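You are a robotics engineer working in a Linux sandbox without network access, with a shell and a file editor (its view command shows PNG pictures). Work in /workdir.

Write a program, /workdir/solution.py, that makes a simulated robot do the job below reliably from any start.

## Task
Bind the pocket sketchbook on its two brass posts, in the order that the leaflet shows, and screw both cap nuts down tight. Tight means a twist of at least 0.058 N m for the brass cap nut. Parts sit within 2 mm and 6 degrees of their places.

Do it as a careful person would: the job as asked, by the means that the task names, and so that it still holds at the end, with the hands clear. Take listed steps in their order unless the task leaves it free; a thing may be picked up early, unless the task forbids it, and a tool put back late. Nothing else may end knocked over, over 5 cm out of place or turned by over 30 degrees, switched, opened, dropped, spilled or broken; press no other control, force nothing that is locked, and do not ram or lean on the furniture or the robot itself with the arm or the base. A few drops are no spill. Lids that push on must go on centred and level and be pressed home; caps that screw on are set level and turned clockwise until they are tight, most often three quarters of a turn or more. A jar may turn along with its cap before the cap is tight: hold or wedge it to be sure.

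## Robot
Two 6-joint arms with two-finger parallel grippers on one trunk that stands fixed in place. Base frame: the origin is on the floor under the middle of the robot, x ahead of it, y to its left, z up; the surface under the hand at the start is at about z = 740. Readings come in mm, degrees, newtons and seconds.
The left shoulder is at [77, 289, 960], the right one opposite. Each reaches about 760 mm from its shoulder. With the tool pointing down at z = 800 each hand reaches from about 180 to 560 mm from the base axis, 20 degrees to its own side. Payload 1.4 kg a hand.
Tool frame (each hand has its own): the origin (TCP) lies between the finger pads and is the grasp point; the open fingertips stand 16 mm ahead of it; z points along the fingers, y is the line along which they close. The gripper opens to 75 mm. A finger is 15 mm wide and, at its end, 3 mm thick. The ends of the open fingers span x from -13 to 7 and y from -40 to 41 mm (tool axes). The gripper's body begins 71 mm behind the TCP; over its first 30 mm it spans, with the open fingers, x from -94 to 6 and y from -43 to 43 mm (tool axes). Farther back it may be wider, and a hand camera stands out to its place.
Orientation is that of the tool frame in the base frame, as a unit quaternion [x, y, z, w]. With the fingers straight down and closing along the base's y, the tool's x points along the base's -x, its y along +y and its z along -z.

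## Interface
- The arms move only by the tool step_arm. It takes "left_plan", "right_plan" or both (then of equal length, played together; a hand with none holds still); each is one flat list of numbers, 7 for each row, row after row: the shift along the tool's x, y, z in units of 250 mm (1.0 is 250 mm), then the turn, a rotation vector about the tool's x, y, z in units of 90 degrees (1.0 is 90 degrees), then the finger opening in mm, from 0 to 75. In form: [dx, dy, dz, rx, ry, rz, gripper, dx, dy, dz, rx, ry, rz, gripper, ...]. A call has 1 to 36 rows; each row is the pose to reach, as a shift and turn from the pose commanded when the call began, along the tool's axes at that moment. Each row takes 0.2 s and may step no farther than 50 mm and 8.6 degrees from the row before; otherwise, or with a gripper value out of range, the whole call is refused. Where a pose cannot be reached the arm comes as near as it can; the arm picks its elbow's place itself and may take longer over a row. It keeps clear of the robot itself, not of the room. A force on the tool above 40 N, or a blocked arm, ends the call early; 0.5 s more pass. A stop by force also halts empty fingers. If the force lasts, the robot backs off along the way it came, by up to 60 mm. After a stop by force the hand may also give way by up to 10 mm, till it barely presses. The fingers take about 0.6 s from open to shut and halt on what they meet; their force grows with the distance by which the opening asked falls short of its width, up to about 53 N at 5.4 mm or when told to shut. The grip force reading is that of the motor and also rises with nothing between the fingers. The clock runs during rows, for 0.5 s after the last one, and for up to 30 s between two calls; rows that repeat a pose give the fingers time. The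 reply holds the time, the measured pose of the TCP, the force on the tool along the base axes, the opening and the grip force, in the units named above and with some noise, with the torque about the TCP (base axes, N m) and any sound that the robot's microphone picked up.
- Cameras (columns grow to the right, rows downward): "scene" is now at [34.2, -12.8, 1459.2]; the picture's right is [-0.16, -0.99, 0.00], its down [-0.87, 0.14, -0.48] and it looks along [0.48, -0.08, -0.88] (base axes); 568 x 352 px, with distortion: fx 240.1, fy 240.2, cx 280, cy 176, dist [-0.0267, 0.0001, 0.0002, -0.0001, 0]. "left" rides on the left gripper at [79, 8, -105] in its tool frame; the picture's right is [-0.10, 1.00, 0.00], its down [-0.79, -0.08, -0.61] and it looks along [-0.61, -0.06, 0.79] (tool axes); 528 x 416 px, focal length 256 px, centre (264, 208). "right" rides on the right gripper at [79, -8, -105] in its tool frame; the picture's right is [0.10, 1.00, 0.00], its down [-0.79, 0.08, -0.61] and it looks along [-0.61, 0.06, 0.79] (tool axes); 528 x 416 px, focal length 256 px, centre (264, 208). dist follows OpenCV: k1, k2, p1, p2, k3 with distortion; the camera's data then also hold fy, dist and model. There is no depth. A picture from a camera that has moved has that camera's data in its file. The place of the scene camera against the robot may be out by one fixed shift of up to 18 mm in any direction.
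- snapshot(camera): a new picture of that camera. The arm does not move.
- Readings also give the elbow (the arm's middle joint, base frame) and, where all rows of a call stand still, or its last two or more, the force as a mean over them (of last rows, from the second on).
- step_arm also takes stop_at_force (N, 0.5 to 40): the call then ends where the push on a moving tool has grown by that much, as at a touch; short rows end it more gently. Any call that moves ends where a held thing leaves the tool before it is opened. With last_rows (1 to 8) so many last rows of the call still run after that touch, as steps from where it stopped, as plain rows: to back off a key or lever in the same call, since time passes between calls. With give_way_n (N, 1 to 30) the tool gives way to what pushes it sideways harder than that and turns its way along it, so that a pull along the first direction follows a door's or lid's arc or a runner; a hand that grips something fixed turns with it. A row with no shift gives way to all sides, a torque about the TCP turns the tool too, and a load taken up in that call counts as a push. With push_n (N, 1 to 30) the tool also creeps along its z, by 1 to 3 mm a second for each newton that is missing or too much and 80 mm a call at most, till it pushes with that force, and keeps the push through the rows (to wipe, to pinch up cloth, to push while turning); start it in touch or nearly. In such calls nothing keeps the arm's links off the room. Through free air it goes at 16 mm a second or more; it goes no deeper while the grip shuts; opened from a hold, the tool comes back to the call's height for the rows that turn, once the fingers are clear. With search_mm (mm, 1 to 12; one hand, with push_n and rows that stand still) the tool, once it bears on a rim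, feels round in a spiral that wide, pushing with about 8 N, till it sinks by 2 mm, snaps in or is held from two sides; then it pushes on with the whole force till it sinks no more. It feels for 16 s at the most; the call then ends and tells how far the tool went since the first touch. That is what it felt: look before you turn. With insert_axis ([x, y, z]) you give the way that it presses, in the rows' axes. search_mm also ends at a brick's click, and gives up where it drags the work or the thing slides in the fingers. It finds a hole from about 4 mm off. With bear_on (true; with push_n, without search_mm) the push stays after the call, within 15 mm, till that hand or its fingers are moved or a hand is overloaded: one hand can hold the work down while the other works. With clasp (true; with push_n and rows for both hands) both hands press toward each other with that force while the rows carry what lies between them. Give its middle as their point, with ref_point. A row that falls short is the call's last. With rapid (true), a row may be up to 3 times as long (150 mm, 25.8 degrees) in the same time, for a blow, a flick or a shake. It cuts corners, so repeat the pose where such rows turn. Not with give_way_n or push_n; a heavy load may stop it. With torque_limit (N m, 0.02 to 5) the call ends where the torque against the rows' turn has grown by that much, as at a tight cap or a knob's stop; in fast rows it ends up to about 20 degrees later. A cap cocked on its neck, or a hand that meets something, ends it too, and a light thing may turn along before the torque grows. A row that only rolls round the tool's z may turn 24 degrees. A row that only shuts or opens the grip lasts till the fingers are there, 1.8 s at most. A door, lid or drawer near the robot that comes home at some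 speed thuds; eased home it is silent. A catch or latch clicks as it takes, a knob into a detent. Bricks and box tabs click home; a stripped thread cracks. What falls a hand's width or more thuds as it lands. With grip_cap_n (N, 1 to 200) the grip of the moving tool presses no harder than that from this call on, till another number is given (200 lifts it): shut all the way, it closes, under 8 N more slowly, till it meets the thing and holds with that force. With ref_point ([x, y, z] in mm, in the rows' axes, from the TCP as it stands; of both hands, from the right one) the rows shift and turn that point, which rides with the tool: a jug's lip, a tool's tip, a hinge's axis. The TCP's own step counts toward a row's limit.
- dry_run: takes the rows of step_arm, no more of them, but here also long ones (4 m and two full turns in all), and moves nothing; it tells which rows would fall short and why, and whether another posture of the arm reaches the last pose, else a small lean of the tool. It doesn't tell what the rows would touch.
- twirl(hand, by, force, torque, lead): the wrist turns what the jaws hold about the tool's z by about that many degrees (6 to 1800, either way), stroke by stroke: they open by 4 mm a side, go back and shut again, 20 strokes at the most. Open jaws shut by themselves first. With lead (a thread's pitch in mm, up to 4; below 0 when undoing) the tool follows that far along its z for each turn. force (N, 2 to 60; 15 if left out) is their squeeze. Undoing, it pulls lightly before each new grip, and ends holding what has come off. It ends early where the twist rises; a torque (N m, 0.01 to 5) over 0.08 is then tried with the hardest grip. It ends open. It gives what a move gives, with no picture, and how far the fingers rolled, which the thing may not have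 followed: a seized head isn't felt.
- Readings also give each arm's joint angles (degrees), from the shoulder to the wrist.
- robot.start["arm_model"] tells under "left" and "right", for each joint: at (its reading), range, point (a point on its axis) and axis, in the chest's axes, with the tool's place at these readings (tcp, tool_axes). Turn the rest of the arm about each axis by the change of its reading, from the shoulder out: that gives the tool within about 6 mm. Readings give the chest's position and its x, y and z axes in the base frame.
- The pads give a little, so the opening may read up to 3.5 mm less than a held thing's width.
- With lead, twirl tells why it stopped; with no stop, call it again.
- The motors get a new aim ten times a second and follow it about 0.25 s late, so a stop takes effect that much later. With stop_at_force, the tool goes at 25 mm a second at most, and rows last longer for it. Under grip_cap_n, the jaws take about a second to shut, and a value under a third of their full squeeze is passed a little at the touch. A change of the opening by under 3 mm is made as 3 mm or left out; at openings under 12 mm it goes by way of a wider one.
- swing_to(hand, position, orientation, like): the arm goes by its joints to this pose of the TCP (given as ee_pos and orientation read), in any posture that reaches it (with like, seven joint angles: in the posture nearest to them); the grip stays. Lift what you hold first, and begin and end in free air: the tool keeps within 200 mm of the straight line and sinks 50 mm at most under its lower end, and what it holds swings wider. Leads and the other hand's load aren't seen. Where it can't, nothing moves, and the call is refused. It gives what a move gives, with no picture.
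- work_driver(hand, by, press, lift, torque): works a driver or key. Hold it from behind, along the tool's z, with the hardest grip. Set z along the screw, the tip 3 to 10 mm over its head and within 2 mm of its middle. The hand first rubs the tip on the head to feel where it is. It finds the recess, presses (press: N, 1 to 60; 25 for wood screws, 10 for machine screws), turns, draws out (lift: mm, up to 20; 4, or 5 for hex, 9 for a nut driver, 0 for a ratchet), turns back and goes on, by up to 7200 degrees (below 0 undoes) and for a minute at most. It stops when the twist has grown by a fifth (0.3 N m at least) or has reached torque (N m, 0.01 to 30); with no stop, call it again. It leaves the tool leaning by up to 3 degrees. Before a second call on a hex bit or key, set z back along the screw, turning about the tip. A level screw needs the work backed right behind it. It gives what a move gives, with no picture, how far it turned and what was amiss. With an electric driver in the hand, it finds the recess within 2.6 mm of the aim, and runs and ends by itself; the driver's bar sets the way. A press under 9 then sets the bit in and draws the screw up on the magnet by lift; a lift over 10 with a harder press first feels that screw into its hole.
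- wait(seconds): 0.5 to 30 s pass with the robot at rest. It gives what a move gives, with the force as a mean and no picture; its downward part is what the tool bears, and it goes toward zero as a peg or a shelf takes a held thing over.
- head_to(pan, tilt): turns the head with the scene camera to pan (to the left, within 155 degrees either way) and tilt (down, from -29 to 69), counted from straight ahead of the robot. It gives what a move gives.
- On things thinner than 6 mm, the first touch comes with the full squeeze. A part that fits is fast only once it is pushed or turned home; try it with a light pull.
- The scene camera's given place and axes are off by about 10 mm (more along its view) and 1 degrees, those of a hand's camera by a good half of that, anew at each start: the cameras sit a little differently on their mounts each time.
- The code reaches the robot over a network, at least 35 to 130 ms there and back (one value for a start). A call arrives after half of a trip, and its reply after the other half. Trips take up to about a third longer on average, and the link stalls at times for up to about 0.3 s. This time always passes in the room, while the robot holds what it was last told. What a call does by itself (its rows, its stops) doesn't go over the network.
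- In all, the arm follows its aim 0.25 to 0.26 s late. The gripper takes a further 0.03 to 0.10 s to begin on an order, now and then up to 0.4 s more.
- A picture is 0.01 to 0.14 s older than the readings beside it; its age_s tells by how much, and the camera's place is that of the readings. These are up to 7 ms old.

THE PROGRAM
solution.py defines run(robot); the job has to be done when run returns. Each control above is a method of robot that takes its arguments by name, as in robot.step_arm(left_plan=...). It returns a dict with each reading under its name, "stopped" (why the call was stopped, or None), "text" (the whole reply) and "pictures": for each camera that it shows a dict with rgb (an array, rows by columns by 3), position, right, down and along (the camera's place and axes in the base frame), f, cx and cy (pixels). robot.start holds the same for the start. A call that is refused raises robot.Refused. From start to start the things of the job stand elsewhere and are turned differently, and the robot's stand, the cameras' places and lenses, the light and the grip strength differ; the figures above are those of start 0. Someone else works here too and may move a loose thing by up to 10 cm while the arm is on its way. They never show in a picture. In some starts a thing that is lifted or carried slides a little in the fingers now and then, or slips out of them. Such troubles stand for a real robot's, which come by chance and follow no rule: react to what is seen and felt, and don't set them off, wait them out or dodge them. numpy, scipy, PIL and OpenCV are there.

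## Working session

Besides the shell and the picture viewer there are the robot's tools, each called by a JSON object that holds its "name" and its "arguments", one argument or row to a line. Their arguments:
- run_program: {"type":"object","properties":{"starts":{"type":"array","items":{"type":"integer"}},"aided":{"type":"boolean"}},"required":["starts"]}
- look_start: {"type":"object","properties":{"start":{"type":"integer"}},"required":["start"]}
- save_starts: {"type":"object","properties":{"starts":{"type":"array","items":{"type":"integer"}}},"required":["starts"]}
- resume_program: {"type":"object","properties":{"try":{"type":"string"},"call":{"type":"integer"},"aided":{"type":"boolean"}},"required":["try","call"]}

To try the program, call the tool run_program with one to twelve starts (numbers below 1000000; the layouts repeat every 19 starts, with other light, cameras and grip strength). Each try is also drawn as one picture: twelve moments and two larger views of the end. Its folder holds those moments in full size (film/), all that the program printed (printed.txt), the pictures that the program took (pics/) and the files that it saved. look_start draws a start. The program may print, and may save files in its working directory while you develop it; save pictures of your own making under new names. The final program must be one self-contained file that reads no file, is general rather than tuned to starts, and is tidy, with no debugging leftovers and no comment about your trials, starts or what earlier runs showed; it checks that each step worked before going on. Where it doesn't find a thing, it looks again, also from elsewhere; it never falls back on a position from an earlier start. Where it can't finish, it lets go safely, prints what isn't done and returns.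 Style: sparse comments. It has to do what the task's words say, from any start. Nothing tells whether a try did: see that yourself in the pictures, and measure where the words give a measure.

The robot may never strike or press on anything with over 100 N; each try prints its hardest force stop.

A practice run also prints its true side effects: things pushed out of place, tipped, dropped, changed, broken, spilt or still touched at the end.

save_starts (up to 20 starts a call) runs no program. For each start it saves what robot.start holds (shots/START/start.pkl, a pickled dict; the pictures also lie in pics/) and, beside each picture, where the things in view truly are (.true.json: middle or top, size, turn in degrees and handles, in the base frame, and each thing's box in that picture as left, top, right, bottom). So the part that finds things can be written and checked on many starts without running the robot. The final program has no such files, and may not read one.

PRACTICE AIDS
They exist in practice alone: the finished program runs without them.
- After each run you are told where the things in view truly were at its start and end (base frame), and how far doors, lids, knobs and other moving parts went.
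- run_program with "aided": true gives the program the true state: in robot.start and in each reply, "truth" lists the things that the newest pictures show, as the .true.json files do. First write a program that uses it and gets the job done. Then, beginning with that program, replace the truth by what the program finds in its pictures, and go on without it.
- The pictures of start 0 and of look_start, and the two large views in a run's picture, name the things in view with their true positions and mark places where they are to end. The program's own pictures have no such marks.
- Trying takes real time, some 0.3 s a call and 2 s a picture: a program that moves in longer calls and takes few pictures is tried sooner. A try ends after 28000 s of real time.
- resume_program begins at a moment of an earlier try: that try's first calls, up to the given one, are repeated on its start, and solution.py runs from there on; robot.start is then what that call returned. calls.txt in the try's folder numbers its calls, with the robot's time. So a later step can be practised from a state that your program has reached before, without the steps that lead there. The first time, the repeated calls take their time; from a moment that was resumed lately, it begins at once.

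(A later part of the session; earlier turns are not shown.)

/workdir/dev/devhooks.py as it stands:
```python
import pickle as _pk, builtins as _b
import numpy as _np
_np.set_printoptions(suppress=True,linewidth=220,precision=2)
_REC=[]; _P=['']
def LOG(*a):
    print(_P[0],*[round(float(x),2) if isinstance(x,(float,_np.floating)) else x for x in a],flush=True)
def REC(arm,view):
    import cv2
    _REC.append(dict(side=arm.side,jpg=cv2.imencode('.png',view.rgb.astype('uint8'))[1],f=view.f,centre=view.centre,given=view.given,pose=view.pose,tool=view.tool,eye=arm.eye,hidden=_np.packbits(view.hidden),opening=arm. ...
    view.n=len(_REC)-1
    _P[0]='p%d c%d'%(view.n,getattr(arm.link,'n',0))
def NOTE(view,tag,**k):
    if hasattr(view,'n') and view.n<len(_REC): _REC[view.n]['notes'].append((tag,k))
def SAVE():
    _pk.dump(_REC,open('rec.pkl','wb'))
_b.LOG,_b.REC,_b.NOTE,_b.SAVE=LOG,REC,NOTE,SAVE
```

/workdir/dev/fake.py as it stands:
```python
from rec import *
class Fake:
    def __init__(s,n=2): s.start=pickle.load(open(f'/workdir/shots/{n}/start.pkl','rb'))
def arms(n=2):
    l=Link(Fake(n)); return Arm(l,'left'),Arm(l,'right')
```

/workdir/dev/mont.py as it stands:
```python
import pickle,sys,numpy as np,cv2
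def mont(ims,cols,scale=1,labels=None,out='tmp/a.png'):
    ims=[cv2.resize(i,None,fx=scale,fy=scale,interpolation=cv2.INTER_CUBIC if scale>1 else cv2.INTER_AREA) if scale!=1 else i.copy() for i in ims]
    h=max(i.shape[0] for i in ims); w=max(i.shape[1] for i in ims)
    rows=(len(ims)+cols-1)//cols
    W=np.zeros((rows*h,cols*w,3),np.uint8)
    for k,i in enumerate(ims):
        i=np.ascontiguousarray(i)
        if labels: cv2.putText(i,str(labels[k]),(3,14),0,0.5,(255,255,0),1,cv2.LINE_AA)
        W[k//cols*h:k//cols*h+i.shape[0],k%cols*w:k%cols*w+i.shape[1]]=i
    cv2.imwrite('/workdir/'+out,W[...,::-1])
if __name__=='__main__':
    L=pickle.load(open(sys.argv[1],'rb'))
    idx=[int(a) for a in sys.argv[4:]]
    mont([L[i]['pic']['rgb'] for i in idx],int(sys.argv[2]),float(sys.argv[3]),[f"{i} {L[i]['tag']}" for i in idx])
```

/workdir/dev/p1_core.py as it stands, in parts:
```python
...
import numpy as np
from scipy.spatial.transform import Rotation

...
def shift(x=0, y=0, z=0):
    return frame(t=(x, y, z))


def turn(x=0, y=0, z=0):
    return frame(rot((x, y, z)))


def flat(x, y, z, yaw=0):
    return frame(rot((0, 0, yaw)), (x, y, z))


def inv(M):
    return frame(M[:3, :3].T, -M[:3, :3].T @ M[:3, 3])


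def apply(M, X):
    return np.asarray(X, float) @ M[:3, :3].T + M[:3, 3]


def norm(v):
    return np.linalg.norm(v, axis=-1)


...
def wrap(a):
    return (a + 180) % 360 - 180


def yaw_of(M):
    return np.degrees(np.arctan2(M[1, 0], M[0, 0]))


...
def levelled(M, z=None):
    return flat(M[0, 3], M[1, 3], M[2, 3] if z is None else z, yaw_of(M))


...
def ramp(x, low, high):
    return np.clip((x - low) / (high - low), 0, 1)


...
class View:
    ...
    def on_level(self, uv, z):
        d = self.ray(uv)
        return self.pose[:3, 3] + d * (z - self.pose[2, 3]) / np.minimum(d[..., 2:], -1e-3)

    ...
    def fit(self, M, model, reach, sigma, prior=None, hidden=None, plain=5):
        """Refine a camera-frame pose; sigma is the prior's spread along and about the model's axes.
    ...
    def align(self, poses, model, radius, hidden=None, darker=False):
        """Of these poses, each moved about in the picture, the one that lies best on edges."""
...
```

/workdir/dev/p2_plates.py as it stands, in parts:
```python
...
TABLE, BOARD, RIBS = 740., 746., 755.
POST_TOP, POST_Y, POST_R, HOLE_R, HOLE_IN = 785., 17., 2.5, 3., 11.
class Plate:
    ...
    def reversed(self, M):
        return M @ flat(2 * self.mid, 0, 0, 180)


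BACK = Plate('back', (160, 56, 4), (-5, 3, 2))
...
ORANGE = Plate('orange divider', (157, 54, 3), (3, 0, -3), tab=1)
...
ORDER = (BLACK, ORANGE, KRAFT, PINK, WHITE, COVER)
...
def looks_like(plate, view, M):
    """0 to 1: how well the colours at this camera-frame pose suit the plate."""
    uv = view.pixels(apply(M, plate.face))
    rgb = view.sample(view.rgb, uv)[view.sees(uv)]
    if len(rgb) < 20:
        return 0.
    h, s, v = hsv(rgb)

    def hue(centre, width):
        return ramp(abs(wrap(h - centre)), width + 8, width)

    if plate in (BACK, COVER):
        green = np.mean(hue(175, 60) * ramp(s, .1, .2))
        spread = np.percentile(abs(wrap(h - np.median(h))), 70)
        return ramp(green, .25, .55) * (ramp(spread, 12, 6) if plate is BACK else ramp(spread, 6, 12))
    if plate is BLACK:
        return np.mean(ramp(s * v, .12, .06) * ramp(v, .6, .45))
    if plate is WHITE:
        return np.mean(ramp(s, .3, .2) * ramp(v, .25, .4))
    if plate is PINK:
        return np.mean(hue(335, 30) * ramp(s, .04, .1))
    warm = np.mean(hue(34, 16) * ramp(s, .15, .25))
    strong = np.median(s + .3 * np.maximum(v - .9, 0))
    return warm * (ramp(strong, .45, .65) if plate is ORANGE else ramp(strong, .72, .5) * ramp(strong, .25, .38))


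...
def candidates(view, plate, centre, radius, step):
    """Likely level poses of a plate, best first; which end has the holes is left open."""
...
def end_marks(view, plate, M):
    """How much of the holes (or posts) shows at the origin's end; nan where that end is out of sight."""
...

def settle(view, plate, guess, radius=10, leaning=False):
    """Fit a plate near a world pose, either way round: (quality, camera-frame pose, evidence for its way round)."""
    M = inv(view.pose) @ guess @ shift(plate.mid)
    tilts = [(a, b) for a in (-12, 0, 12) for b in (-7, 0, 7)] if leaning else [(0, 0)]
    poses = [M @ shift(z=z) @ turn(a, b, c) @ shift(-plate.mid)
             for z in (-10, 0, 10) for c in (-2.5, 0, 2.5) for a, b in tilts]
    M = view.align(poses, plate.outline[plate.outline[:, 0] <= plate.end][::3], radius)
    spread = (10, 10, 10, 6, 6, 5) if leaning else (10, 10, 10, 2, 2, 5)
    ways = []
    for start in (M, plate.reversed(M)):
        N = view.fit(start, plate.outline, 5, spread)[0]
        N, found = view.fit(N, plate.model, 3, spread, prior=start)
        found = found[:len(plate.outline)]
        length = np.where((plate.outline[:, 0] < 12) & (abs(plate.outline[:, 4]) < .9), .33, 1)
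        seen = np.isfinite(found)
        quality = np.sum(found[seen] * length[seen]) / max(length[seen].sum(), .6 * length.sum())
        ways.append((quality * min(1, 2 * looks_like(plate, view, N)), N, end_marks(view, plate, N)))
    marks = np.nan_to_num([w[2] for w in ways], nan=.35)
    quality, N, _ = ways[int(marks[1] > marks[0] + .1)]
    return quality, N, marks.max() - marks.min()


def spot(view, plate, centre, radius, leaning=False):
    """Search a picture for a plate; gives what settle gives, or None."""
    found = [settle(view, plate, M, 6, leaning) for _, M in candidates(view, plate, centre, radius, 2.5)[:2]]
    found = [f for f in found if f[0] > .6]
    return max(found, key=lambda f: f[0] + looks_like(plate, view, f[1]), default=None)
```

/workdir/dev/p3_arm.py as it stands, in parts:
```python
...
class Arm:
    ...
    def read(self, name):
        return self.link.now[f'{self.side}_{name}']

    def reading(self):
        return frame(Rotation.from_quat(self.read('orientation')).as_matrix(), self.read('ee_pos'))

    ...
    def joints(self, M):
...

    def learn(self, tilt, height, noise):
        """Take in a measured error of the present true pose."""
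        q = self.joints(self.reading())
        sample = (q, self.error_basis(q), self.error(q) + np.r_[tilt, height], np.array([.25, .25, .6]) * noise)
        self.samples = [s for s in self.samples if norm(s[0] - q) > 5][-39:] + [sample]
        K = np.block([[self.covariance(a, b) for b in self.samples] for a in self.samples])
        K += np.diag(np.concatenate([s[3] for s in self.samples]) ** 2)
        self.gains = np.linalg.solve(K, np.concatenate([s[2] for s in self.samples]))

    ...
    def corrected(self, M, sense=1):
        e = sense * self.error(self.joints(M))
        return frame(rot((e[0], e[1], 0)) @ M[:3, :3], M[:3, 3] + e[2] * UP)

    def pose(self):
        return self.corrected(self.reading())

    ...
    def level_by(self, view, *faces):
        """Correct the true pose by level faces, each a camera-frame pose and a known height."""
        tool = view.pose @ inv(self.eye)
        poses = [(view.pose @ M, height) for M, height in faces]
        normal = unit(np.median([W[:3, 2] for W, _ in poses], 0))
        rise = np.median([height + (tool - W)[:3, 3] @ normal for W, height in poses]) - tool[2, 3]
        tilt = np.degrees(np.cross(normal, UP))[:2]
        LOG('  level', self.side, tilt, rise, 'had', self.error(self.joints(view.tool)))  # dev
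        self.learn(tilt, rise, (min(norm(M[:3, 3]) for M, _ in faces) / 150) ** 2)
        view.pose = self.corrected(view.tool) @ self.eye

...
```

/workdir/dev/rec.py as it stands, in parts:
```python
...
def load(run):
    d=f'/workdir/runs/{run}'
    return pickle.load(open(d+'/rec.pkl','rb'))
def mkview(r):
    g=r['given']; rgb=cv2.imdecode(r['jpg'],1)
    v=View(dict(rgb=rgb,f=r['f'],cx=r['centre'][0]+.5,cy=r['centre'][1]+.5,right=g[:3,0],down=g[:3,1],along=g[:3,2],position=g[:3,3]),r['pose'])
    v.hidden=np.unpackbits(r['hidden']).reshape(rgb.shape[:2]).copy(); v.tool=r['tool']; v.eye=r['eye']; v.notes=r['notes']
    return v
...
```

View /workdir/tmp/a.png

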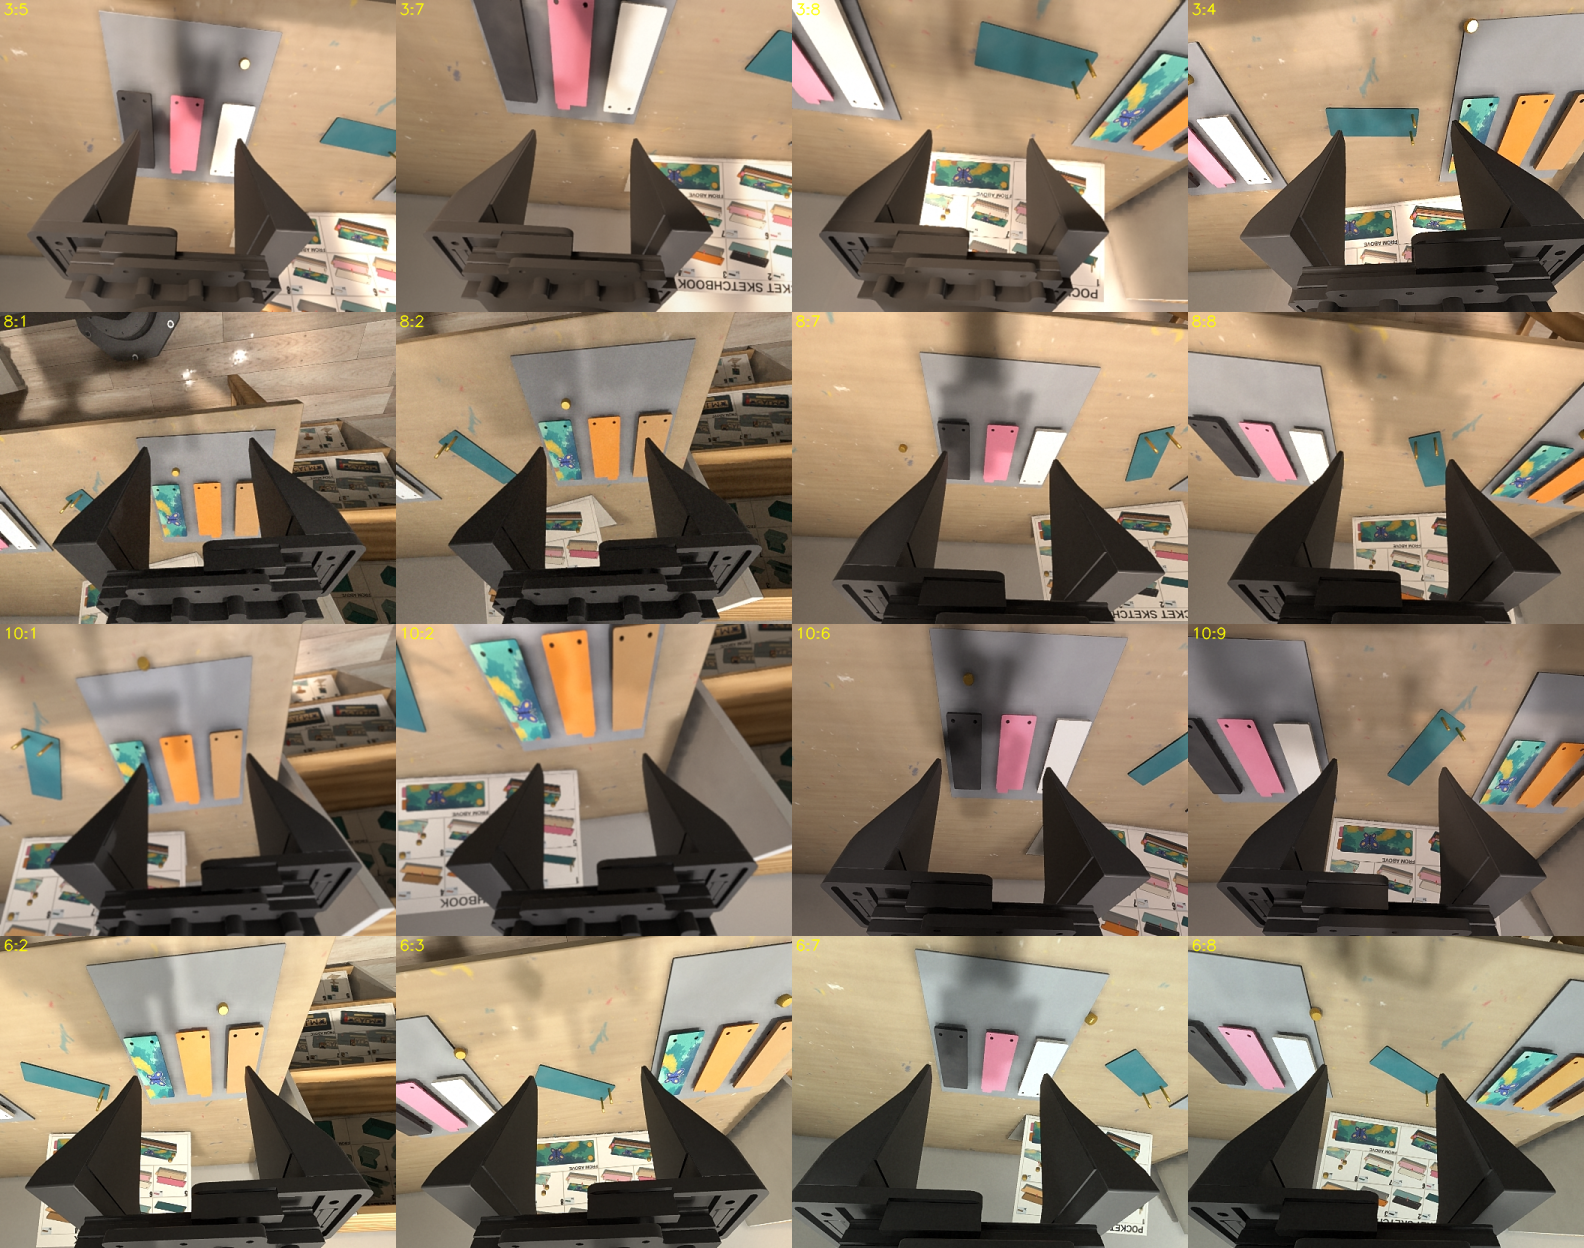

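```bash
cd /workdir; python3 - <<'E'
s=open('dev/p2_plates.py').read()
s=s.replace("""    strong = np.median(s + .3 * np.maximum(v - .9, 0))
    return warm * (ramp(strong, .45, .65) if plate is ORANGE else ramp(strong, .72, .5) * ramp(strong, .25, .38))
""","""    strong = np.median(s + .5 * np.maximum(v - .9, 0))
    orange = .5 + .5 * np.tanh((strong - .56) / .2)
    return warm * ramp(strong, .22, .34) * (.3 + .7 * (orange if plate is ORANGE else 1 - orange))
""")
s=s.replace("""        return np.mean(ramp(s, .3, .2) * ramp(v, .25, .4))""","""        return np.mean(ramp(s, .4, .15) * ramp(v, .25, .5))""")
s=s.replace("""        return np.mean(hue(335, 30) * ramp(s, .04, .1))""","""        return np.mean(hue(335, 30) * ramp(s, .05, .2))""")
a=s.index("def settle("); 
s=s[:a]+'''def settle(view, plate, guess, radius=10, leaning=False):
    """Fit a plate near a world pose, either way round: (quality, camera-frame pose, evidence for its way round)."""
    M = inv(view.pose) @ guess @ shift(plate.mid)
    tilts = [(a, b) for a in (-12, 0, 12) for b in (-7, 0, 7)] if leaning else [(0, 0)]
    poses = [M @ shift(z=z) @ turn(a, b, c) @ shift(-plate.mid)
             for z in (-10, 0, 10) for c in (-2.5, 0, 2.5) for a, b in tilts]
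    M = view.align(poses, plate.outline[plate.outline[:, 0] <= plate.end][::3], radius)
    spread = (10, 10, 10, 6, 6, 5) if leaning else (10, 10, 10, 2, 2, 5)
    x = plate.outline[:, 0]
    weight = np.where(x >= plate.end, 1.5, np.where(x < 12, .5, 1))
    ways = []
    for start in (M, plate.reversed(M)):
        N = view.fit(start, plate.outline, 5, spread)[0]
        N, found = view.fit(N, plate.model, 3, spread, prior=start)
        found = found[:len(x)]
        seen = np.isfinite(found)
        quality = np.sum(found[seen] * weight[seen]) / max(weight[seen].sum(), .6 * weight.sum())
        ways.append((quality * min(1, 2.5 * looks_like(plate, view, N)), N, end_marks(view, plate, N)))
    marks = np.nan_to_num([w[2] for w in ways], nan=.35) + [w[0] for w in ways]
    quality, N, _ = ways[int(marks[1] > marks[0] + .05)]
    return quality, N, np.ptp(marks)


def spot(view, plate, centre, radius, leaning=False):
    """Search a picture for a plate; gives a list of what settle gives, the likeliest first."""
    found = [settle(view, plate, M, 6, leaning) for _, M in candidates(view, plate, centre, radius, 2.5)[:2]]
    return sorted((f for f in found if f[0] > .6), key=lambda f: -f[0] - looks_like(plate, view, f[1]))


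# ---------------------------------------------------------------- the nuts
# A nut's frame: origin in its middle, z toward its closed end.

NUT_R, NUT_H = 7.5, 12.


def brass_spots(view):
    """Round spots of a nut's size that are yellower than all around them: (strength, world point)."""
    log = np.log(cv2.GaussianBlur(view.rgb, (0, 0), .6) + 10)
    yellow = .7 * log[..., 0] + 1.3 * log[..., 1] - 2 * log[..., 2]
    spots = []
    for r in (3, 4, 5, 7, 9, 12, 16):
        disc, wide, wider = (cv2.getStructuringElement(cv2.MORPH_ELLIPSE, (2 * int(k * r) + 1,) * 2) for k in (1, 1.5, 2))
        filled = cv2.morphologyEx(yellow, cv2.MORPH_CLOSE, disc)
        top = np.tanh(2 * cv2.morphologyEx(filled, cv2.MORPH_TOPHAT, wide))
        ring = wider - np.pad(wide, (len(wider) - len(wide)) // 2)
        score = cv2.filter2D(top, -1, disc / disc.sum()) - 1.5 * cv2.filter2D(top, -1, ring / ring.sum())
        for v, u in np.argwhere((score > .25) & (score == cv2.dilate(score, wide)) & (view.hidden == 0)):
            X = view.on_level((u, v), BOARD + 3)
            if .75 < NUT_R * view.f / apply(inv(view.pose), X)[2] / r < 1.4:
                spots.append((score[v, u], X))
    kept = []
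    for score, X in sorted(spots, key=lambda item: -item[0]):
        if all(norm(X - other) > 12 for _, other in kept):
            kept.append((score, X))
    return kept
'''
open('dev/p2_plates.py','w').write(s)
E
cat > dev/t_nut.py <<'E'
from rec import *
import json,time
def truth(n): return json.load(open(f'/workdir/shots/{n%19}/pics/000_scene.true.json'))['things']
for n in (0,1,3,5,6,8,10,12):
    R=load(f'012_start{n}'); N=np.array([t['centre'] for t in truth(n) if 'nut' in t['name']])
    if n==0: N=np.array([[300,167,748],[372,-216,752]])
    P=[flat(*t['centre'][:2],0,t['yaw']) for t in truth(n) if 'nut' not in t['name'] and 'board' not in t['name']]
    for i in (1,2,3,4,6,7,8,9):
        v=mkview(R[i]); t0=time.time(); out=[]
        for s,X in brass_spots(v):
            if not(180<X[0]<680 and abs(X[1])<560): continue
            if any((abs(apply(inv(M),X)[:2])<(100,45)).all() for M in P) and norm(N-X).min()>30: continue
            out.append(('*%.2f(%d)'%(s,norm(N-X).min()) if norm(N-X).min()<40 else '%.2f@%d,%d'%(s,*X[:2])))
        print(n,i,*out,round(time.time()-t0,2))
E
python3 dev/t_nut.py
```

```text
0 1 *0.87(5) 0.46@304,507 0.46@323,464 0.44@382,530 0.43@224,342 0.40@384,429 0.40@382,491 0.37@435,506 0.34@308,430 0.33@355,492 0.32@587,-257 0.31@356,512 0.30@572,-142 0.29@355,559 0.29@302,455 0.29@429,469 0.29@468,496 0.28@602,-120 0.27@245,365 0.27@356,431 0.25@564,-130 0.25@304,486 0.37
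0 2 *0.73(6) 0.48@339,477 0.47@406,466 0.45@406,506 0.40@356,438 0.39@307,278 0.39@612,-140 0.38@381,464 0.37@410,541 0.34@452,486 0.33@453,432 0.33@382,485 0.33@452,537 0.32@567,-148 0.31@381,526 0.31@337,428 0.30@586,-111 0.30@560,-138 0.29@406,425 0.28@600,-128 0.25@449,449 0.25@413,556 0.35
0 3 *0.95(26) *0.92(12) *0.42(13) 0.35
0 4 *0.91(12) *0.89(22) 0.39@322,374 0.38@252,-134 0.37@232,227 0.32@235,241 0.31@250,-165 0.30@412,419 0.29@609,517 0.26@225,180 0.32
0 6 *0.90(11) 0.57@598,209 0.42@262,-124 0.37@260,-155 0.36@214,-450 0.32@249,-16 0.29@230,-549 0.26@252,-101 0.32
0 7 *0.90(13) 0.64@601,223 0.49@580,-55 0.35@614,-33 0.26@304,-211 0.34
0 8 *0.96(22) *0.94(16) 0.41@594,386 0.32@586,-71 0.33
0 9 *0.91(20) *0.89(16) 0.38@245,-113 0.34@242,-141 0.33@588,374 0.32@220,83 0.31@618,543 0.31@241,184 0.29@235,153 0.27@235,84 0.31
1 1 *0.88(6) 0.46@229,333 0.43@309,497 0.42@388,508 0.40@328,451 0.38@333,383 0.37@388,457 0.37@436,476 0.33@359,464 0.32@392,541 0.30@388,524 0.29@667,-305 0.29@360,484 0.26@396,557 0.26@359,394 0.26@360,548 0.26@610,-176 0.26@386,419 0.25@306,454 0.25@361,536 0.25@362,377 0.35
1 2 0.53@408,392 0.49@389,549 0.46@410,450 0.46@343,473 *0.41(37) 0.39@410,489 0.39@359,431 0.35@416,525 0.32@383,391 0.31@385,452 0.30@603,-170 0.30@455,462 0.29@340,425 0.29@453,517 0.29@676,-232 0.28@324,59 0.27@386,470 0.27@454,413 0.26@363,379 0.32
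1 3 *0.94(13) *0.42(37) *0.40(16) 0.31@360,308 0.31@615,116 0.3
1 4 *0.92(16) *0.63(11) 0.36@191,-204 0.34@378,394 0.34@243,-180 0.32@238,218 0.32@347,363 0.31@608,130 0.30@374,375 0.29@347,379 0.29@374,358 0.28@240,-213 0.28@611,98 0.26@419,397 0.25@347,394 0.3
1 6 *0.89(5) 0.48@229,-128 0.39@252,-186 0.38@218,-469 0.37@234,-93 0.36@236,-57 0.34@251,-214 0.31
1 7 *0.89(3) 0.27@625,109 0.31
1 8 *0.96(9) *0.54(4) 0.39@592,471 0.37@579,459 0.31@633,-127 0.31
1 9 *0.93(10) *0.74(8) 0.36@255,-167 0.36@237,129 0.36@254,-197 0.33@224,65 0.32@231,92 0.30@420,331 0.3
3 1 *0.91(4) 0.56@295,466 0.48@277,511 0.41@314,492 0.39@337,534 0.36@379,508 0.35@313,521 0.33@380,456 0.33@313,559 0.32@292,432 0.30@276,460 0.30@275,474 0.30@280,435 0.29@312,434 0.28@376,472 0.27@314,475 0.32
3 2 0.89@616,5 0.70@630,62 0.66@674,179 0.65@620,-133 0.51@616,-38 0.47@679,-205 0.45@634,188 0.44@642,-77 0.44@616,-114 0.40@361,516 0.38@675,-115 0.36@419,444 0.33@401,437 0.32@364,544 0.30@499,-114 0.30@679,-146 0.29@402,492 0.28@603,-22 0.27@670,-66 0.26@360,432 0.26@362,473 0.25@636,-65 0.32
3 3 0.92@626,20 0.49@623,-25 0.43@627,148 0.32
3 4 *0.93(6) *0.40(5) 0.31
3 6 *0.63(7) 0.42@657,262 0.32
3 7 0.50@637,-10 0.41@640,182 0.40@659,157 0.34@657,263 0.31@645,202 0.28@626,121 0.32
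3 8 0.90@629,22 0.59@624,-128 0.50@625,-21 0.43@620,-101 0.28@614,-15 0.32
3 9 *0.95(8) *0.62(3) 0.43@610,-102 0.34@193,-283 0.29@542,420 0.36
5 1 *0.89(6) 0.46@387,533 0.42@283,526 0.41@301,484 0.39@319,510 0.37@418,485 0.37@434,-74 0.34@343,476 0.33@343,556 0.32@389,478 0.32@319,545 0.31@419,-51 0.30@280,475 0.27@344,502 0.27@383,496 0.37
5 2 0.90@634,-3 0.66@648,-160 0.55@638,-52 0.44@670,-98 0.40@644,191 0.38@366,474 0.38@346,516 0.37@406,513 0.37@641,-132 0.30@428,477 0.30@619,87 0.30@345,498 0.28@367,534 0.27@345,473 0.27@366,548 0.27@626,-34 0.25@663,-85 0.37
5 3 0.92@621,22 0.53@624,-25 0.43@656,-57 0.39@425,-44 0.28@612,-15 0.35
5 4 *0.89(25) *0.59(20) *0.38(22) 0.27@197,316 0.32
5 6 *0.62(4) 0.48@663,281 0.44@635,184 0.35@618,212 0.32@623,240 0.31@605,151 0.32
5 7 0.92@619,69 0.53@661,273 0.51@621,21 0.46@633,184 0.37@622,-66 0.35@613,203 0.35@602,147 0.31@627,-83 0.30@616,229 0.29@615,215 0.32
5 8 0.92@618,50 0.63@625,-99 0.50@620,4 0.41@641,270 0.36@625,210 0.34@634,258 0.33@616,-77 0.26@616,-110 0.31
5 9 *0.97(7) 0.91@615,52 0.67@617,-97 0.52@617,4 0.35@612,-75 0.33@192,-240 0.3
6 1 *0.92(17) 0.66@607,178 0.56@260,370 0.47@345,540 0.44@365,496 0.43@436,520 0.37@341,488 0.37@492,550 0.36@402,514 0.35@290,373 0.34@404,543 0.33@405,557 0.32@435,533 0.31@400,528 0.29@303,420 0.28@616,268 0.32
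6 2 *0.89(17) 0.64@609,175 0.50@377,509 0.48@508,531 0.43@456,508 0.42@427,486 0.40@455,550 0.40@619,44 0.38@452,489 0.37@607,52 0.36@539,522 0.35@566,493 0.33@427,520 0.32@657,18 0.31@376,486 0.31@622,267 0.31
6 3 0.89@432,-187 *0.67(27) 0.66@570,446 0.41@316,233 0.38@319,260 0.35@312,-97 0.32@615,65 0.28@299,68 0.28@629,46 0.31
6 4 *0.88(39) *0.83(22) 0.58@457,444 0.41@290,288 0.40@524,446 0.38@616,52 0.38@272,167 0.36@239,-227 0.34@276,196 0.34@342,387 0.31@232,-176 0.29@246,163 0.29@281,243 0.28@312,-97 0.28@255,180 0.27@282,261 0.31
6 6 *0.91(15) 0.52@262,-526 0.50@291,-12 0.47@277,-525 0.44@276,-74 0.40@621,245 0.36@252,-83 0.34@260,-46 0.33@305,-99 0.33@620,161 0.32@586,123 0.31@235,-430 0.31@608,147 0.30@400,-404 0.28@290,-77 0.27@595,133 0.29
6 7 *0.94(14) 0.46@644,145 0.41@610,166 0.34@613,110 0.33@634,135 0.32@579,128 0.25@308,-95 0.3
6 8 *0.94(17) 0.60@282,134 0.34@614,85 0.31@286,92 0.3
6 9 *0.92(24) *0.91(20) 0.39@258,98 0.37@276,139 0.37@379,-383 0.36@620,537 0.33@289,-98 0.32@232,94 0.32@212,-237 0.27@276,97 0.27@294,-65 0.26@276,224 0.25@588,493 0.31
8 1 0.58@382,508 0.45@332,-51 0.42@270,372 0.42@455,537 0.42@358,553 0.38@419,527 0.37@535,-46 0.29@455,498 0.28@308,414 0.27@357,498 0.26@313,427 0.26@419,540 0.26@259,42 0.32
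8 2 0.72@650,187 0.55@518,-26 0.50@388,520 0.42@667,283 0.39@528,546 0.38@469,496 0.37@538,-62 0.32@472,519 0.32@441,540 0.32@563,538 0.31@441,492 0.30@318,280 0.28@441,509 0.27@319,292 0.26@618,221 0.25@387,491 0.31
8 3 0.56@572,444 0.42@532,-54 0.30@320,-111 0.28@318,-143 0.3
8 4 *0.91(28) 0.42@532,-51 0.41@351,391 0.39@257,156 0.38@247,-192 0.37@280,160 0.37@293,279 0.33@283,242 0.26@322,-110 0.31
8 6 0.52@285,-44 0.47@294,-557 0.45@281,-558 0.40@275,-103 0.40@257,-77 0.34@246,-455 0.32@303,-120 0.27@248,-116 0.26@308,-89 0.33
8 7 *0.93(25) 0.46@490,75 0.45@310,-116 0.34@294,-106 0.26@316,-87 0.35
8 8 0.65@651,365 0.56@624,261 0.43@628,472 0.43@278,96 0.42@666,485 0.40@640,259 0.35@308,-87 0.35@291,97 0.34@310,-57 0.27@298,-115 0.33
8 9 *0.92(36) 0.63@283,-339 0.42@246,-323 0.39@269,104 0.38@230,-237 0.37@282,149 0.36@243,99 0.35@251,124 0.32@651,470 0.31@309,-54 0.27@285,104 0.31
10 1 *0.92(15) 0.61@606,-147 0.43@274,474 0.37@315,-1 0.37@256,515 0.37@312,544 0.32@353,524 0.31@315,498 0.29@602,-117 0.28@353,488 0.28@390,483 0.27@291,503 0.27@256,470 0.27@290,531 0.26@316,470 0.31
10 2 0.90@614,0 0.64@601,-157 0.54@661,-129 0.53@659,-240 0.50@637,57 0.50@605,-39 0.47@631,-97 0.43@662,-169 0.39@656,181 0.36@627,85 0.33@342,519 0.31@595,-126 0.29@344,535 0.28@345,462 0.26@660,-80 0.26@401,466 0.34
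10 3 0.90@587,31 0.54@615,94 0.50@581,-9 0.47@601,-42 0.45@622,120 0.35@631,-93 0.30@609,121 0.31
10 4 0.88@582,37 *0.65(23) 0.53@574,-5 0.51@606,100 0.45@595,-34 0.41@613,125 0.36@600,154 0.31@583,115 0.31
10 6 *0.97(9) 0.86@573,47 0.52@596,121 0.48@639,245 0.40@190,-390 0.40@603,153 0.40@641,230 0.38@666,305 0.37@619,257 0.33@594,179 0.32@599,198 0.29@188,-367 0.26@573,123 0.26@185,-334 0.25@275,-549 0.31
10 7 0.91@567,29 0.89@633,73 0.68@554,-110 0.60@589,103 0.51@608,-26 0.51@562,-16 0.49@626,219 0.49@584,-30 0.45@595,131 0.37@608,-56 0.35@585,155 0.33@590,171 0.33
10 8 0.92@593,18 0.72@586,-123 0.62@617,83 0.50@618,-54 0.50@589,-24 0.43@651,-97 0.40@581,-104 0.34
10 9 0.90@589,25 0.71@577,-116 0.57@613,89 0.56@583,-19 0.56@634,-148 0.54@659,-153 0.48@608,-44 0.40@312,291 0.37@572,-95 0.32@639,-86 0.28@569,-126 0.27@412,-417 0.26@573,-11 0.33
12 1 0.89@480,-157 0.55@249,348 0.44@355,464 0.41@335,507 0.40@427,524 0.39@397,512 0.39@316,222 0.36@426,476 0.34@314,204 0.34@318,279 0.34@337,426 0.33@320,332 0.32@398,538 0.32@320,315 0.32@316,240 0.31@482,551 0.30@308,10 0.29@310,32 0.28@400,557 0.28@332,457 0.28@310,83 0.27@330,441 0.27@312,130 0.26@429,542 0.26@332,473 0.26@476,508 0.26@334,398 0.25@395,469 0.25@313,159 0.31
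12 2 *0.90(11) 0.42@368,487 0.41@449,468 0.40@385,446 0.39@568,513 0.36@498,485 0.36@364,436 0.36@451,512 0.35@498,434 0.33@420,465 0.32@423,498 0.32@455,545 0.31@502,539 0.31@423,521 0.29@424,542 0.28@529,473 0.32
12 3 *0.91(32) *0.89(17) 0.43@325,178 0.34@519,390 0.33@305,176 0.29@346,167 0.28@336,251 0.26@345,-103 0.33
12 4 *0.85(10) 0.52@304,-267 0.45@318,44 0.38@318,64 0.38@308,-206 0.36@333,309 0.35@309,200 0.35@268,-263 0.35@305,-236 0.35@314,-45 0.34@323,127 0.33@309,-157 0.33@451,436 0.33@344,341 0.32@319,92 0.32@332,240 0.31@323,169 0.30@312,-124 0.30@315,0 0.30@219,-149 0.29@342,-106 0.28@264,181 0.28@248,172 0.27@313,-98 0.27@328,271 0.26@280,172 0.25@309,-72 0.25@310,-85 0.32
12 6 0.54@272,-550 0.48@285,-44 0.46@301,-550 0.44@262,-103 0.37@240,-106 0.37@308,-51 0.36@304,-538 0.36@307,-109 0.35@308,-123 0.35@305,-457 0.35@306,-238 0.35@248,-75 0.34@306,-403 0.34@307,-214 0.33@303,-498 0.32@308,-179 0.32@309,-153 0.31@235,-466 0.30@288,-107 0.29@309,-201 0.28@306,-265 0.27@333,-130 0.26@310,-139 0.26@303,-521 0.25@306,-313 0.25@306,-284 0.32
12 7 0.90@482,-183 0.51@571,121 0.35@334,-132 0.34@315,-107 0.31
12 8 *0.91(31) 0.89@374,170 0.68@451,225 0.64@496,114 0.46@305,82 0.38@322,-249 0.36@455,298 0.34@515,125 0.30@344,-144 0.30@313,159 0.3
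12 9 0.86@371,169 0.67@449,221 0.48@287,82 0.47@307,133 0.42@305,-53 0.38@313,-278 0.38@308,-2 0.38@235,47 0.38@314,-327 0.37@312,-219 0.36@307,35 0.34@308,-115 0.33@315,-349 0.33@308,-71 0.33@304,204 0.32@223,-294 0.32@310,-163 0.32@261,47 0.32@304,177 0.30@313,113 0.29@307,80 0.29@586,-122 0.28@315,-367 0.27@306,-20 0.27@248,69 0.26@339,-147 0.26@452,262 0.25@316,72 0.31
```

```bash
cd /workdir; python3 - <<'E'
s=open('dev/p2_plates.py').read()
s=s.replace("""    spots = []
    for r in (3,""","""    painted = ramp(log[..., 1] - log[..., 0] + np.maximum(log[..., 2] - log[..., 1], 0), .2, .35)
    spots = []
    for r in (3,""")
s=s.replace("""- 1.5 * cv2.filter2D(top, -1, ring / ring.sum())
        for v, u in np.argwhere((score > .25)""","""- cv2.filter2D(1.5 * top + painted, -1, ring / ring.sum())
        for v, u in np.argwhere((score > .4)""")
open('dev/p2_plates.py','w').write(s)
s=open('dev/p3_arm.py').read()
s=s.replace('''    def learn(self, tilt, height, noise):
        """Take in a measured error of the present true pose."""
        q = self.joints(self.reading())
''','''    def learn(self, q, tilt, height, noise):
        """Take in a measured error of the corrected pose at these joint angles."""
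''')
s=s.replace("self.learn(tilt, rise, (min(norm(M[:3, 3]) for M, _ in faces) / 150) ** 2)","self.learn(self.joints(view.tool), tilt, rise, (min(norm(M[:3, 3]) for M, _ in faces) / 150) ** 1.5)")
s=s.replace("np.array([.25, .25, .6]) * noise","np.array([.25, .25, .8]) * noise")
open('dev/p3_arm.py','w').write(s)
s=open('dev/p1_core.py').read()
s=s.replace("from scipy.spatial.transform","from scipy.optimize import linear_sum_assignment\nfrom scipy.spatial.transform")
open('dev/p1_core.py','w').write(s)
E
cat > dev/p4_table.py <<'E'
from p3_arm import *  # dev
# ---------------------------------------------------------------- what lies where

BOARD_SIZE, BOARD_LEAD, CELL = (300., 250.), 33., 4.


def corners(M, x0, x1, half):
    return apply(M, [(x0, -half, 0), (x1, -half, 0), (x1, half, 0), (x0, half, 0)])[:, :2]


class Table:
    """World poses of the plates and nuts; the book is kept as the pose of its back."""

    def __init__(self):
        self.stack, self.places, self.nuts = [BACK], {}, []
        self.boards, self.ribs, self.known = [], [], []
        self.seen, self.spots = [], []

    def height(self):
        return TABLE + sum(plate.thick for plate in self.stack)

    def book(self):
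        return levelled(self.places[BACK], self.height())

    def loose(self):
        return [plate for plate in ORDER if plate not in self.stack]

    def middle(self, plate):
        return apply(self.places[plate], (plate.mid, 0, 0))

    def on_board(self, X, margin=0.):
        return any((abs(apply(inv(B), X)[:2]) < np.array(BOARD_SIZE) / 2 + margin).all() for B in self.boards)

    def floor(self, X):
        return BOARD if self.on_board(X) else TABLE

    def rest(self, plate, W):
        """Height of the face of a plate that lies flat at this pose."""
        X = apply(W, (plate.mid, 0, 0))
        if plate is self.stack[-1]:
            return self.height()
        if not self.boards or any(norm((X - M[:3, 3])[:2]) < 30 for M in self.ribs) and X[2] - plate.thick > RIBS - 7:
            return RIBS + plate.thick
        return self.floor(X) + plate.thick

    def absorb(self, arm, view):
        """Note all that a picture from high up shows."""
        centre = view.on_level((view.centre[0], view.centre[1] - 70), RIBS)[:2]
        found = []
        for plate in self.stack[-1:] + self.loose():
            z = self.height() if plate in self.stack else RIBS + plate.thick - 6 * bool(self.boards)
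            for quality, M, way in spot(view, plate, (*centre, z), 270, leaning=bool(self.boards)):
                found.append((quality * (.3 + .7 * looks_like(plate, view, M)), plate, M, way, quality))
        flat_ones = [(M, self.rest(plate, view.pose @ M)) for score, plate, M, _, quality in found
                     if quality > .88 and score > .6 and norm(M[:3, 3]) < 480]
        if flat_ones and not self.boards:
            arm.level_by(view, *flat_ones)
        for score, plate, M, way, _ in found:
            NOTE(view, 'seen', M=M, rows=plate.model)  # dev
            near = 1 / (1 + (norm(apply(M, (plate.mid, 0, 0))) / 450) ** 4)
            self.seen.append((score * near, score, plate, view.pose @ M, way))
        self.spots += [(score / (1 + (norm(X - view.pose[:3, 3]) / 520) ** 4), X, id(view)) for score, X in brass_spots(view)]

    def resolve(self):
        """Share the sightings out among the plates; tells whether all were found."""
        plates, groups = self.stack[-1:] + self.loose(), []
        for sighting in sorted(self.seen, key=lambda s: -s[0]):
            X = apply(sighting[3], (sighting[2].mid, 0, 0))
            group = min(groups, key=lambda g: norm((g[0] - X)[:2]), default=None)
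            if group and norm((group[0] - X)[:2]) < 45:
                group[1].append(sighting)
            elif abs(X[2] - RIBS) < 40:
                groups.append((X, [sighting]))
        votes = np.array([[sum(s[0] for s in members if s[2] is plate) for plate in plates]
                          for _, members in groups]).reshape(-1, len(plates))
        merit = votes / (votes.max(1, keepdims=True) + .3)
        LOG('merit', [g[0][:2].round() for g in groups], '\n', merit)  # dev
        self.places = {}
        for i, j in zip(*linear_sum_assignment(-merit)):
            if merit[i, j] > .25:
                plate = plates[j]
                members = [s for s in groups[i][1] if s[2] is plate]
                W = members[0][3]
                if sum(s[0] * s[4] * (s[3][:3, 0] @ W[:3, 0]) for s in members) < 0:
                    W = plate.reversed(W)
                self.put(plate, W)
        if len(self.places) == len(plates) and not self.boards:
            self.lay_boards()
        self.resolve_nuts()
        return len(self.places) == len(plates)

    def put(self, plate, W):
        if plate in self.stack:
            self.places[BACK] = levelled(W, TABLE + BACK.thick)
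        else:
            self.places[plate] = levelled(W, self.rest(plate, W))

    def lay_boards(self):
        """The parts lie side by side toward the far end of their two boards."""
        plates = sorted(ORDER, key=lambda plate: self.middle(plate)[1])
        for three in (plates[:3], plates[3:]):
            yaw = np.median([wrap(2 * yaw_of(self.places[plate])) / 2 for plate in three])
            M = flat(*np.median([self.middle(plate) for plate in three], 0)[:2], BOARD, yaw)
            self.boards.append(M @ shift(-BOARD_LEAD))
            self.ribs += [M @ shift(y=y) for y in (-85, 0, 85)]
            self.known.append(corners(self.boards[-1], -BOARD_SIZE[0] / 2, BOARD_SIZE[0] / 2, BOARD_SIZE[1] / 2))
        self.known.append(corners(self.places[BACK], -HOLE_IN, BACK.end, BACK.width / 2))
        self.known = cv2.convexHull(np.vstack(self.known).astype(np.float32))

    def resolve_nuts(self):
        groups = []
        for score, X, source in sorted(self.spots, key=lambda s: -s[0]):
            group = next((g for g in groups if norm(g[1] - X) < 45 and source not in g[2]), None)
            if group:
                group[0] += score ** 3 / 2
                group[2].append(source)
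            else:
                groups.append([score ** 3, X, [source]])
        for group in groups:
            X = group[1]
            if len(self.known):
                group[0] *= ramp(cv2.pointPolygonTest(self.known, tuple(X[:2]), True), -170, -60)
                group[0] *= ramp(max(B[0, 3] for B in self.boards) + 200 - X[0], 0, 70)
            for plate, W in self.places.items():
                if (abs(apply(inv(W), X)[:2] - (plate.mid, 0)) < (plate.length / 2, plate.width / 2)).all():
                    group[0] *= .1
        groups.sort(key=lambda g: -g[0])
        LOG('nuts', *['%.2f@%d,%d' % (g[0], *g[1][:2]) for g in groups[:6]])  # dev
        self.nuts = [flat(*X[:2], self.floor(X) + NUT_H / 2) for score, X, _ in groups if score > .08]

    def clearance(self, *ignored):
        """A function that gives the distance from points to the nearest thing, step or unknown ground."""
        free = np.zeros((400, 400), np.uint8)

        def cells(points):
            return ((np.asarray(points)[..., :2] + (400, 800)) / CELL).round().astype(np.int32)

        cv2.fillConvexPoly(free, cells(self.known), 1)
        cv2.polylines(free, [cells(self.known)], True, 1, 7)
        for B in self.boards:
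            cv2.polylines(free, [cells(corners(B, -BOARD_SIZE[0] / 2, BOARD_SIZE[0] / 2, BOARD_SIZE[1] / 2))], True, 0)
        shapes = [corners(M, -75, 75, 24) for M in self.ribs]
        shapes += [corners(W, -HOLE_IN, plate.box[:, 0].max(), plate.width / 2)
                   for plate, W in self.places.items() if not any(plate is thing for thing in ignored)]
        shapes += [corners(levelled(W), -9, 9, 9) for W in self.nuts[:3] if not any(W is thing for thing in ignored)]
        for shape in shapes:
            cv2.fillConvexPoly(free, cells(shape), 0)
        distance = cv2.distanceTransform(free, cv2.DIST_L2, 5) * CELL
        return lambda points: distance[tuple(np.clip(cells(points), 0, 399).T[::-1])].T
E
cat > dev/t_table.py <<'E'
from fake import *
import json,time,builtins
import p4_table,p3_arm
def truth(n): return json.load(open(f'/workdir/shots/{n%19}/pics/000_scene.true.json'))['things']
def survey(run,n,idx=(1,2,3,4,6,7,8,9)):
    R=load(run); A=dict(zip(('left','right'),arms(n%19))); T=Table(); keep=[]
    for i in idx:
        v=mkview(R[i]); a=A[R[i]['side']]; a.eye=v.eye; v.pose=a.corrected(v.tool)@a.eye; T.absorb(a,v); keep.append(v)
    ok=T.resolve(); return T,A,ok
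if __name__=='__main__':
  for n in map(int,sys.argv[2:]):
    t0=time.time(); T,A,ok=survey(f'{sys.argv[1]}_start{n}',n); tr={t['name']:t for t in truth(n)}
    print('==',n,ok,round(time.time()-t0),[t['centre'][:2] for t in truth(n) if 'nut' in t['name']])
    for p,W in T.places.items():
        t=tr.get('sketchbook back' if p is BACK else p.name)
        if t: print('   ',p.name[:5],(apply(W,(p.mid+5.5*bool(p.tab),0,0))-t['centre'])[:2].round(),round(wrap(yaw_of(W)-t['yaw'])),end='')
    print()
    pickle.dump((T.places and {p.name:W for p,W in T.places.items()},T.nuts,T.boards,T.ribs,T.known),open(f'/workdir/tmp/tab{n}.pkl','wb'))
E
(python3 dev/t_table.py 012 0 1 3 5 > tmp/o1 & python3 dev/t_table.py 012 6 8 10 12 > tmp/o2; wait); cat tmp/o1 tmp/o2 | grep -v '^ *\[\|merit'| cut -c1-230
```

```text
   level left [0.76 0.59] -1.09 had [0. 0. 0.]
   level left [0.22 0.43] 0.01 had [ 0.63  0.44 -1.28]
   level left [ 0.52 -0.14] 1.18 had [ 0.97  0.04 -1.4 ]
   level left [ 0.47 -0.53] -2.69 had [ 1.22 -0.05 -0.79]
   level right [-1.33  0.94] -0.67 had [0. 0. 0.]
   level right [-0.77  0.25] 0.2 had [-1.1   0.71 -1.3 ]
   level right [-0.77 -0.41] -1.44 had [-1.63 -0.31 -1.16]
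   level right [ 0.07 -0.46] 0.51 had [-1.97 -0.48 -1.86]
 nuts 1.52@298,159 1.34@365,-211 0.06@337,481 0.06@404,469 0.05@301,185 0.04@223,344
== 0 True 22 [[300.0, 167.0], [372.0, -216.0]]
    pink  [1. 0.] -1    white [0. 0.] -1    black [-1.  1.] -1    back [-5.  4.] -1    orang [ 1. -2.] 0    paint [-3. -6.] 0    kraft [ 1. -1.] 0
   level left [1.02 0.16] 3.55 had [0. 0. 0.]
   level left [ 0.15 -0.24] -0.6 had [0.81 0.08 2.44]
   level left [-0.21 -0.73] -3.23 had [ 0.68 -0.56  2.16]
   level left [ 0.22 -0.71] -1.78 had [ 0.6  -0.95  0.23]
   level right [ 0.31 -0.05] -2.43 had [0. 0. 0.]
   level right [0.43 0.41] 1.28 had [ 0.25 -0.03 -1.72]
   level right [-1.31 -0.18] -3.69 had [ 0.32  0.41 -1.05]
 nuts 1.21@401,-232 0.61@291,158 0.07@411,397 0.07@573,201 0.06@229,336 0.05@229,-127
== 1 True 21 [[296.0, 160.0], [403.0, -242.0]]
    white [0. 1.] 1    pink  [2. 1.] 1    black [3. 1.] 1    back [-1.  7.] 1    paint [-0. -6.] -1    kraft [-0. -3.] -1    orang [-3. -3.] -1
   level left [-0.37 -1.28] 0.33 had [0. 0. 0.]
   level left [0.14 0.03] 0.32 had [-0.39 -1.08  1.43]
   level left [ 0.4  -0.35] -1.16 had [-0.88 -0.56  1.54]
   level left [-0.73 -0.21] 2.0 had [-0.69 -0.77  0.47]
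   level right [-2.12  0.33] 4.29 had [0. 0. 0.]
   level right [0.98 0.12] -0.14 had [-1.79  0.19  3.07]
   level right [-0.74 -0.1 ] -1.74 had [-1.11 -0.53  2.96]
   level right [ 0.27 -0.18] 0.43 had [-1.45 -0.63  2.14]
 nuts 0.64@245,-251 0.50@225,160 0.19@398,57 0.17@483,257 0.10@300,465 0.07@333,307
== 3 True 21 [[225.0, 163.0], [245.0, -250.0]]
    back [2. 1.] 1    pink  [ 6. -8.] 0    white [ 6. -8.] 0    orang [ 1. -0.] 1    paint [ 3. -0.] 1    kraft [-0. -0.] 1    black [ 13. 914.] -88
   level left [0.54 0.8 ] 0.5 had [0. 0. 0.]
   level left [0.64 0.15] 0.4 had [ 0.49  0.67 -0.33]
   level left [ 0.82 -0.34] -1.33 had [ 1.07  0.03 -0.04]
   level left [ 0.16 -0.55] -1.63 had [ 1.5  -0.15 -0.46]
   level right [-0.93 -0.52] -2.01 had [0. 0. 0.]
   level right [-0.12  0.5 ] 0.04 had [-0.76 -0.52 -1.06]
   level right [-0.57 -0.09] -0.78 had [-0.48 -0.63 -1.28]
   level right [-0.25 -0.34] 0.02 had [-0.74 -0.71 -2.06]
 nuts 0.68@271,-238 0.53@293,363 0.06@287,359 0.04@475,295 0.04@298,486 0.03@384,535
== 5 True 21 [[292.0, 366.0], [271.0, -242.0]]
    pink  [ 1. -0.] 1    white [-2. -1.] 1    black [-1.  0.] 2    orang [ 0. -3.] 0    back [-3. -6.] 0    paint [ 1. -2.] 0    kraft [ 1. -2.] 0
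   level left [-0.58  2.78] -1.16 had [0. 0. 0.]
   level left [0.13 1.08] 0.75 had [-0.29  2.32 -3.42]
   level left [1.25 0.2 ] -1.85 had [ 1.54  2.24 -3.12]
   level left [ 0.47 -0.5 ] -3.22 had [ 2.15  2.36 -1.48]
   level right [-2.28  0.01] -0.72 had [0. 0. 0.]
   level right [-0.6   0.01] -1.75 had [-1.75 -0.13 -0.42]
   level right [-0.16 -0.53] 1.74 had [-1.58 -1.32 -1.52]
 nuts 1.39@408,-144 0.87@400,343 0.15@285,125 0.14@433,262 0.11@251,369 0.07@365,504
== 6 True 22 [[397.0, 342.0], [414.0, -149.0]]
    black [-2.  3.] 0    pink  [0. 2.] 0    white [-2.  1.] 0    back [ -4. -14.] 0    paint [ 3. -0.] 0    kraft [2. 1.] 0    orang [0. 1.] 0
   level left [-0.95  3.75] -6.88 had [0. 0. 0.]
   level left [-0.26  2.86] 2.01 had [-0.54  3.08 -8.23]
   level left [1.59 1.06] 4.68 had [ 2.17  3.76 -7.86]
   level left [0.68 0.01] 5.71 had [ 2.92  4.28 -2.16]
   level right [0.52 0.74] -7.1 had [0. 0. 0.]
   level right [-0.06  2.25] 2.19 had [ 0.35  0.61 -5.53]
   level right [-0.73  0.39] 1.91 had [-0.77  1.55 -4.95]
   level right [-1.39  0.43] 1.8 had [-1.13  1.74 -2.75]
 nuts 1.07@399,226 0.31@413,279 0.26@538,-471 0.08@259,369 0.08@278,-349 0.08@366,508
== 8 True 21 [[408.0, 250.0], [534.0, -474.0]]
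    black [2. 3.] 0    pink  [3. 2.] 1    orang [4. 2.] 1    back [ -1. -21.] 1    white [-1.  1.] 1    paint [ -7. -20.] 1    kraft [3. 2.] 1
   level left [ 1.49 -2.54] 2.18 had [0. 0. 0.]
   level left [ 0.81 -0.73] -0.58 had [ 1.07 -2.25  4.17]
   level left [ 0.26 -0.72] -1.81 had [-0.39 -2.84  3.94]
   level left [-0.46 -0.53] 0.85 had [-0.27 -3.32  0.38]
   level right [-0.8  -2.96] 0.56 had [0. 0. 0.]
   level right [ 0.74 -0.06] 1.16 had [-0.51 -2.63  3.19]
   level right [ 0.88 -0.43] -1.22 had [ 1.6  -1.95  3.95]
   level right [-0.15 -0.33] -0.26 had [ 2.11 -2.22  1.12]
 nuts 0.64@257,-357 0.61@224,258 0.11@332,322 0.08@330,274 0.05@200,-392 0.04@284,482
== 10 True 21 [[225.0, 266.0], [256.0, -357.0]]
    pink  [-3.  0.] 3    black [-2.  0.] 4    back [-0. -6.] 4    white [-8. -0.] 3    orang [-1. -2.] 1    kraft [-2. -3.] 1    paint [-4.  9.] 1
   level left [ 0.11 -2.34] 0.64 had [0. 0. 0.]
   level left [-1.23 -0.18] -0.37 had [-0.03 -1.86  2.48]
   level left [-1.34 -0.42] 2.81 had [-1.65 -0.96  2.16]
   level right [-0.83 -3.96] 5.12 had [0. 0. 0.]
   level right [ 0.2  -0.89] 1.23 had [-0.4  -3.11  6.81]
   level right [ 1.44 -1.42] -4.33 had [ 1.93 -2.71  7.61]
 nuts 1.01@394,211 0.54@510,-177 0.16@504,289 0.10@319,96 0.08@328,170 0.06@323,36
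== 12 True 21 [[396.0, 213.0], [522.0, -176.0]]
    white [-17.   0.] 0    orang [-2. -6.] -2    pink  [-7.  2.] 0    back [  5. -17.] -1    paint [-4. -5.] -2    kraft [ 3. -6.] -2    black [-9.  1.] 1
```

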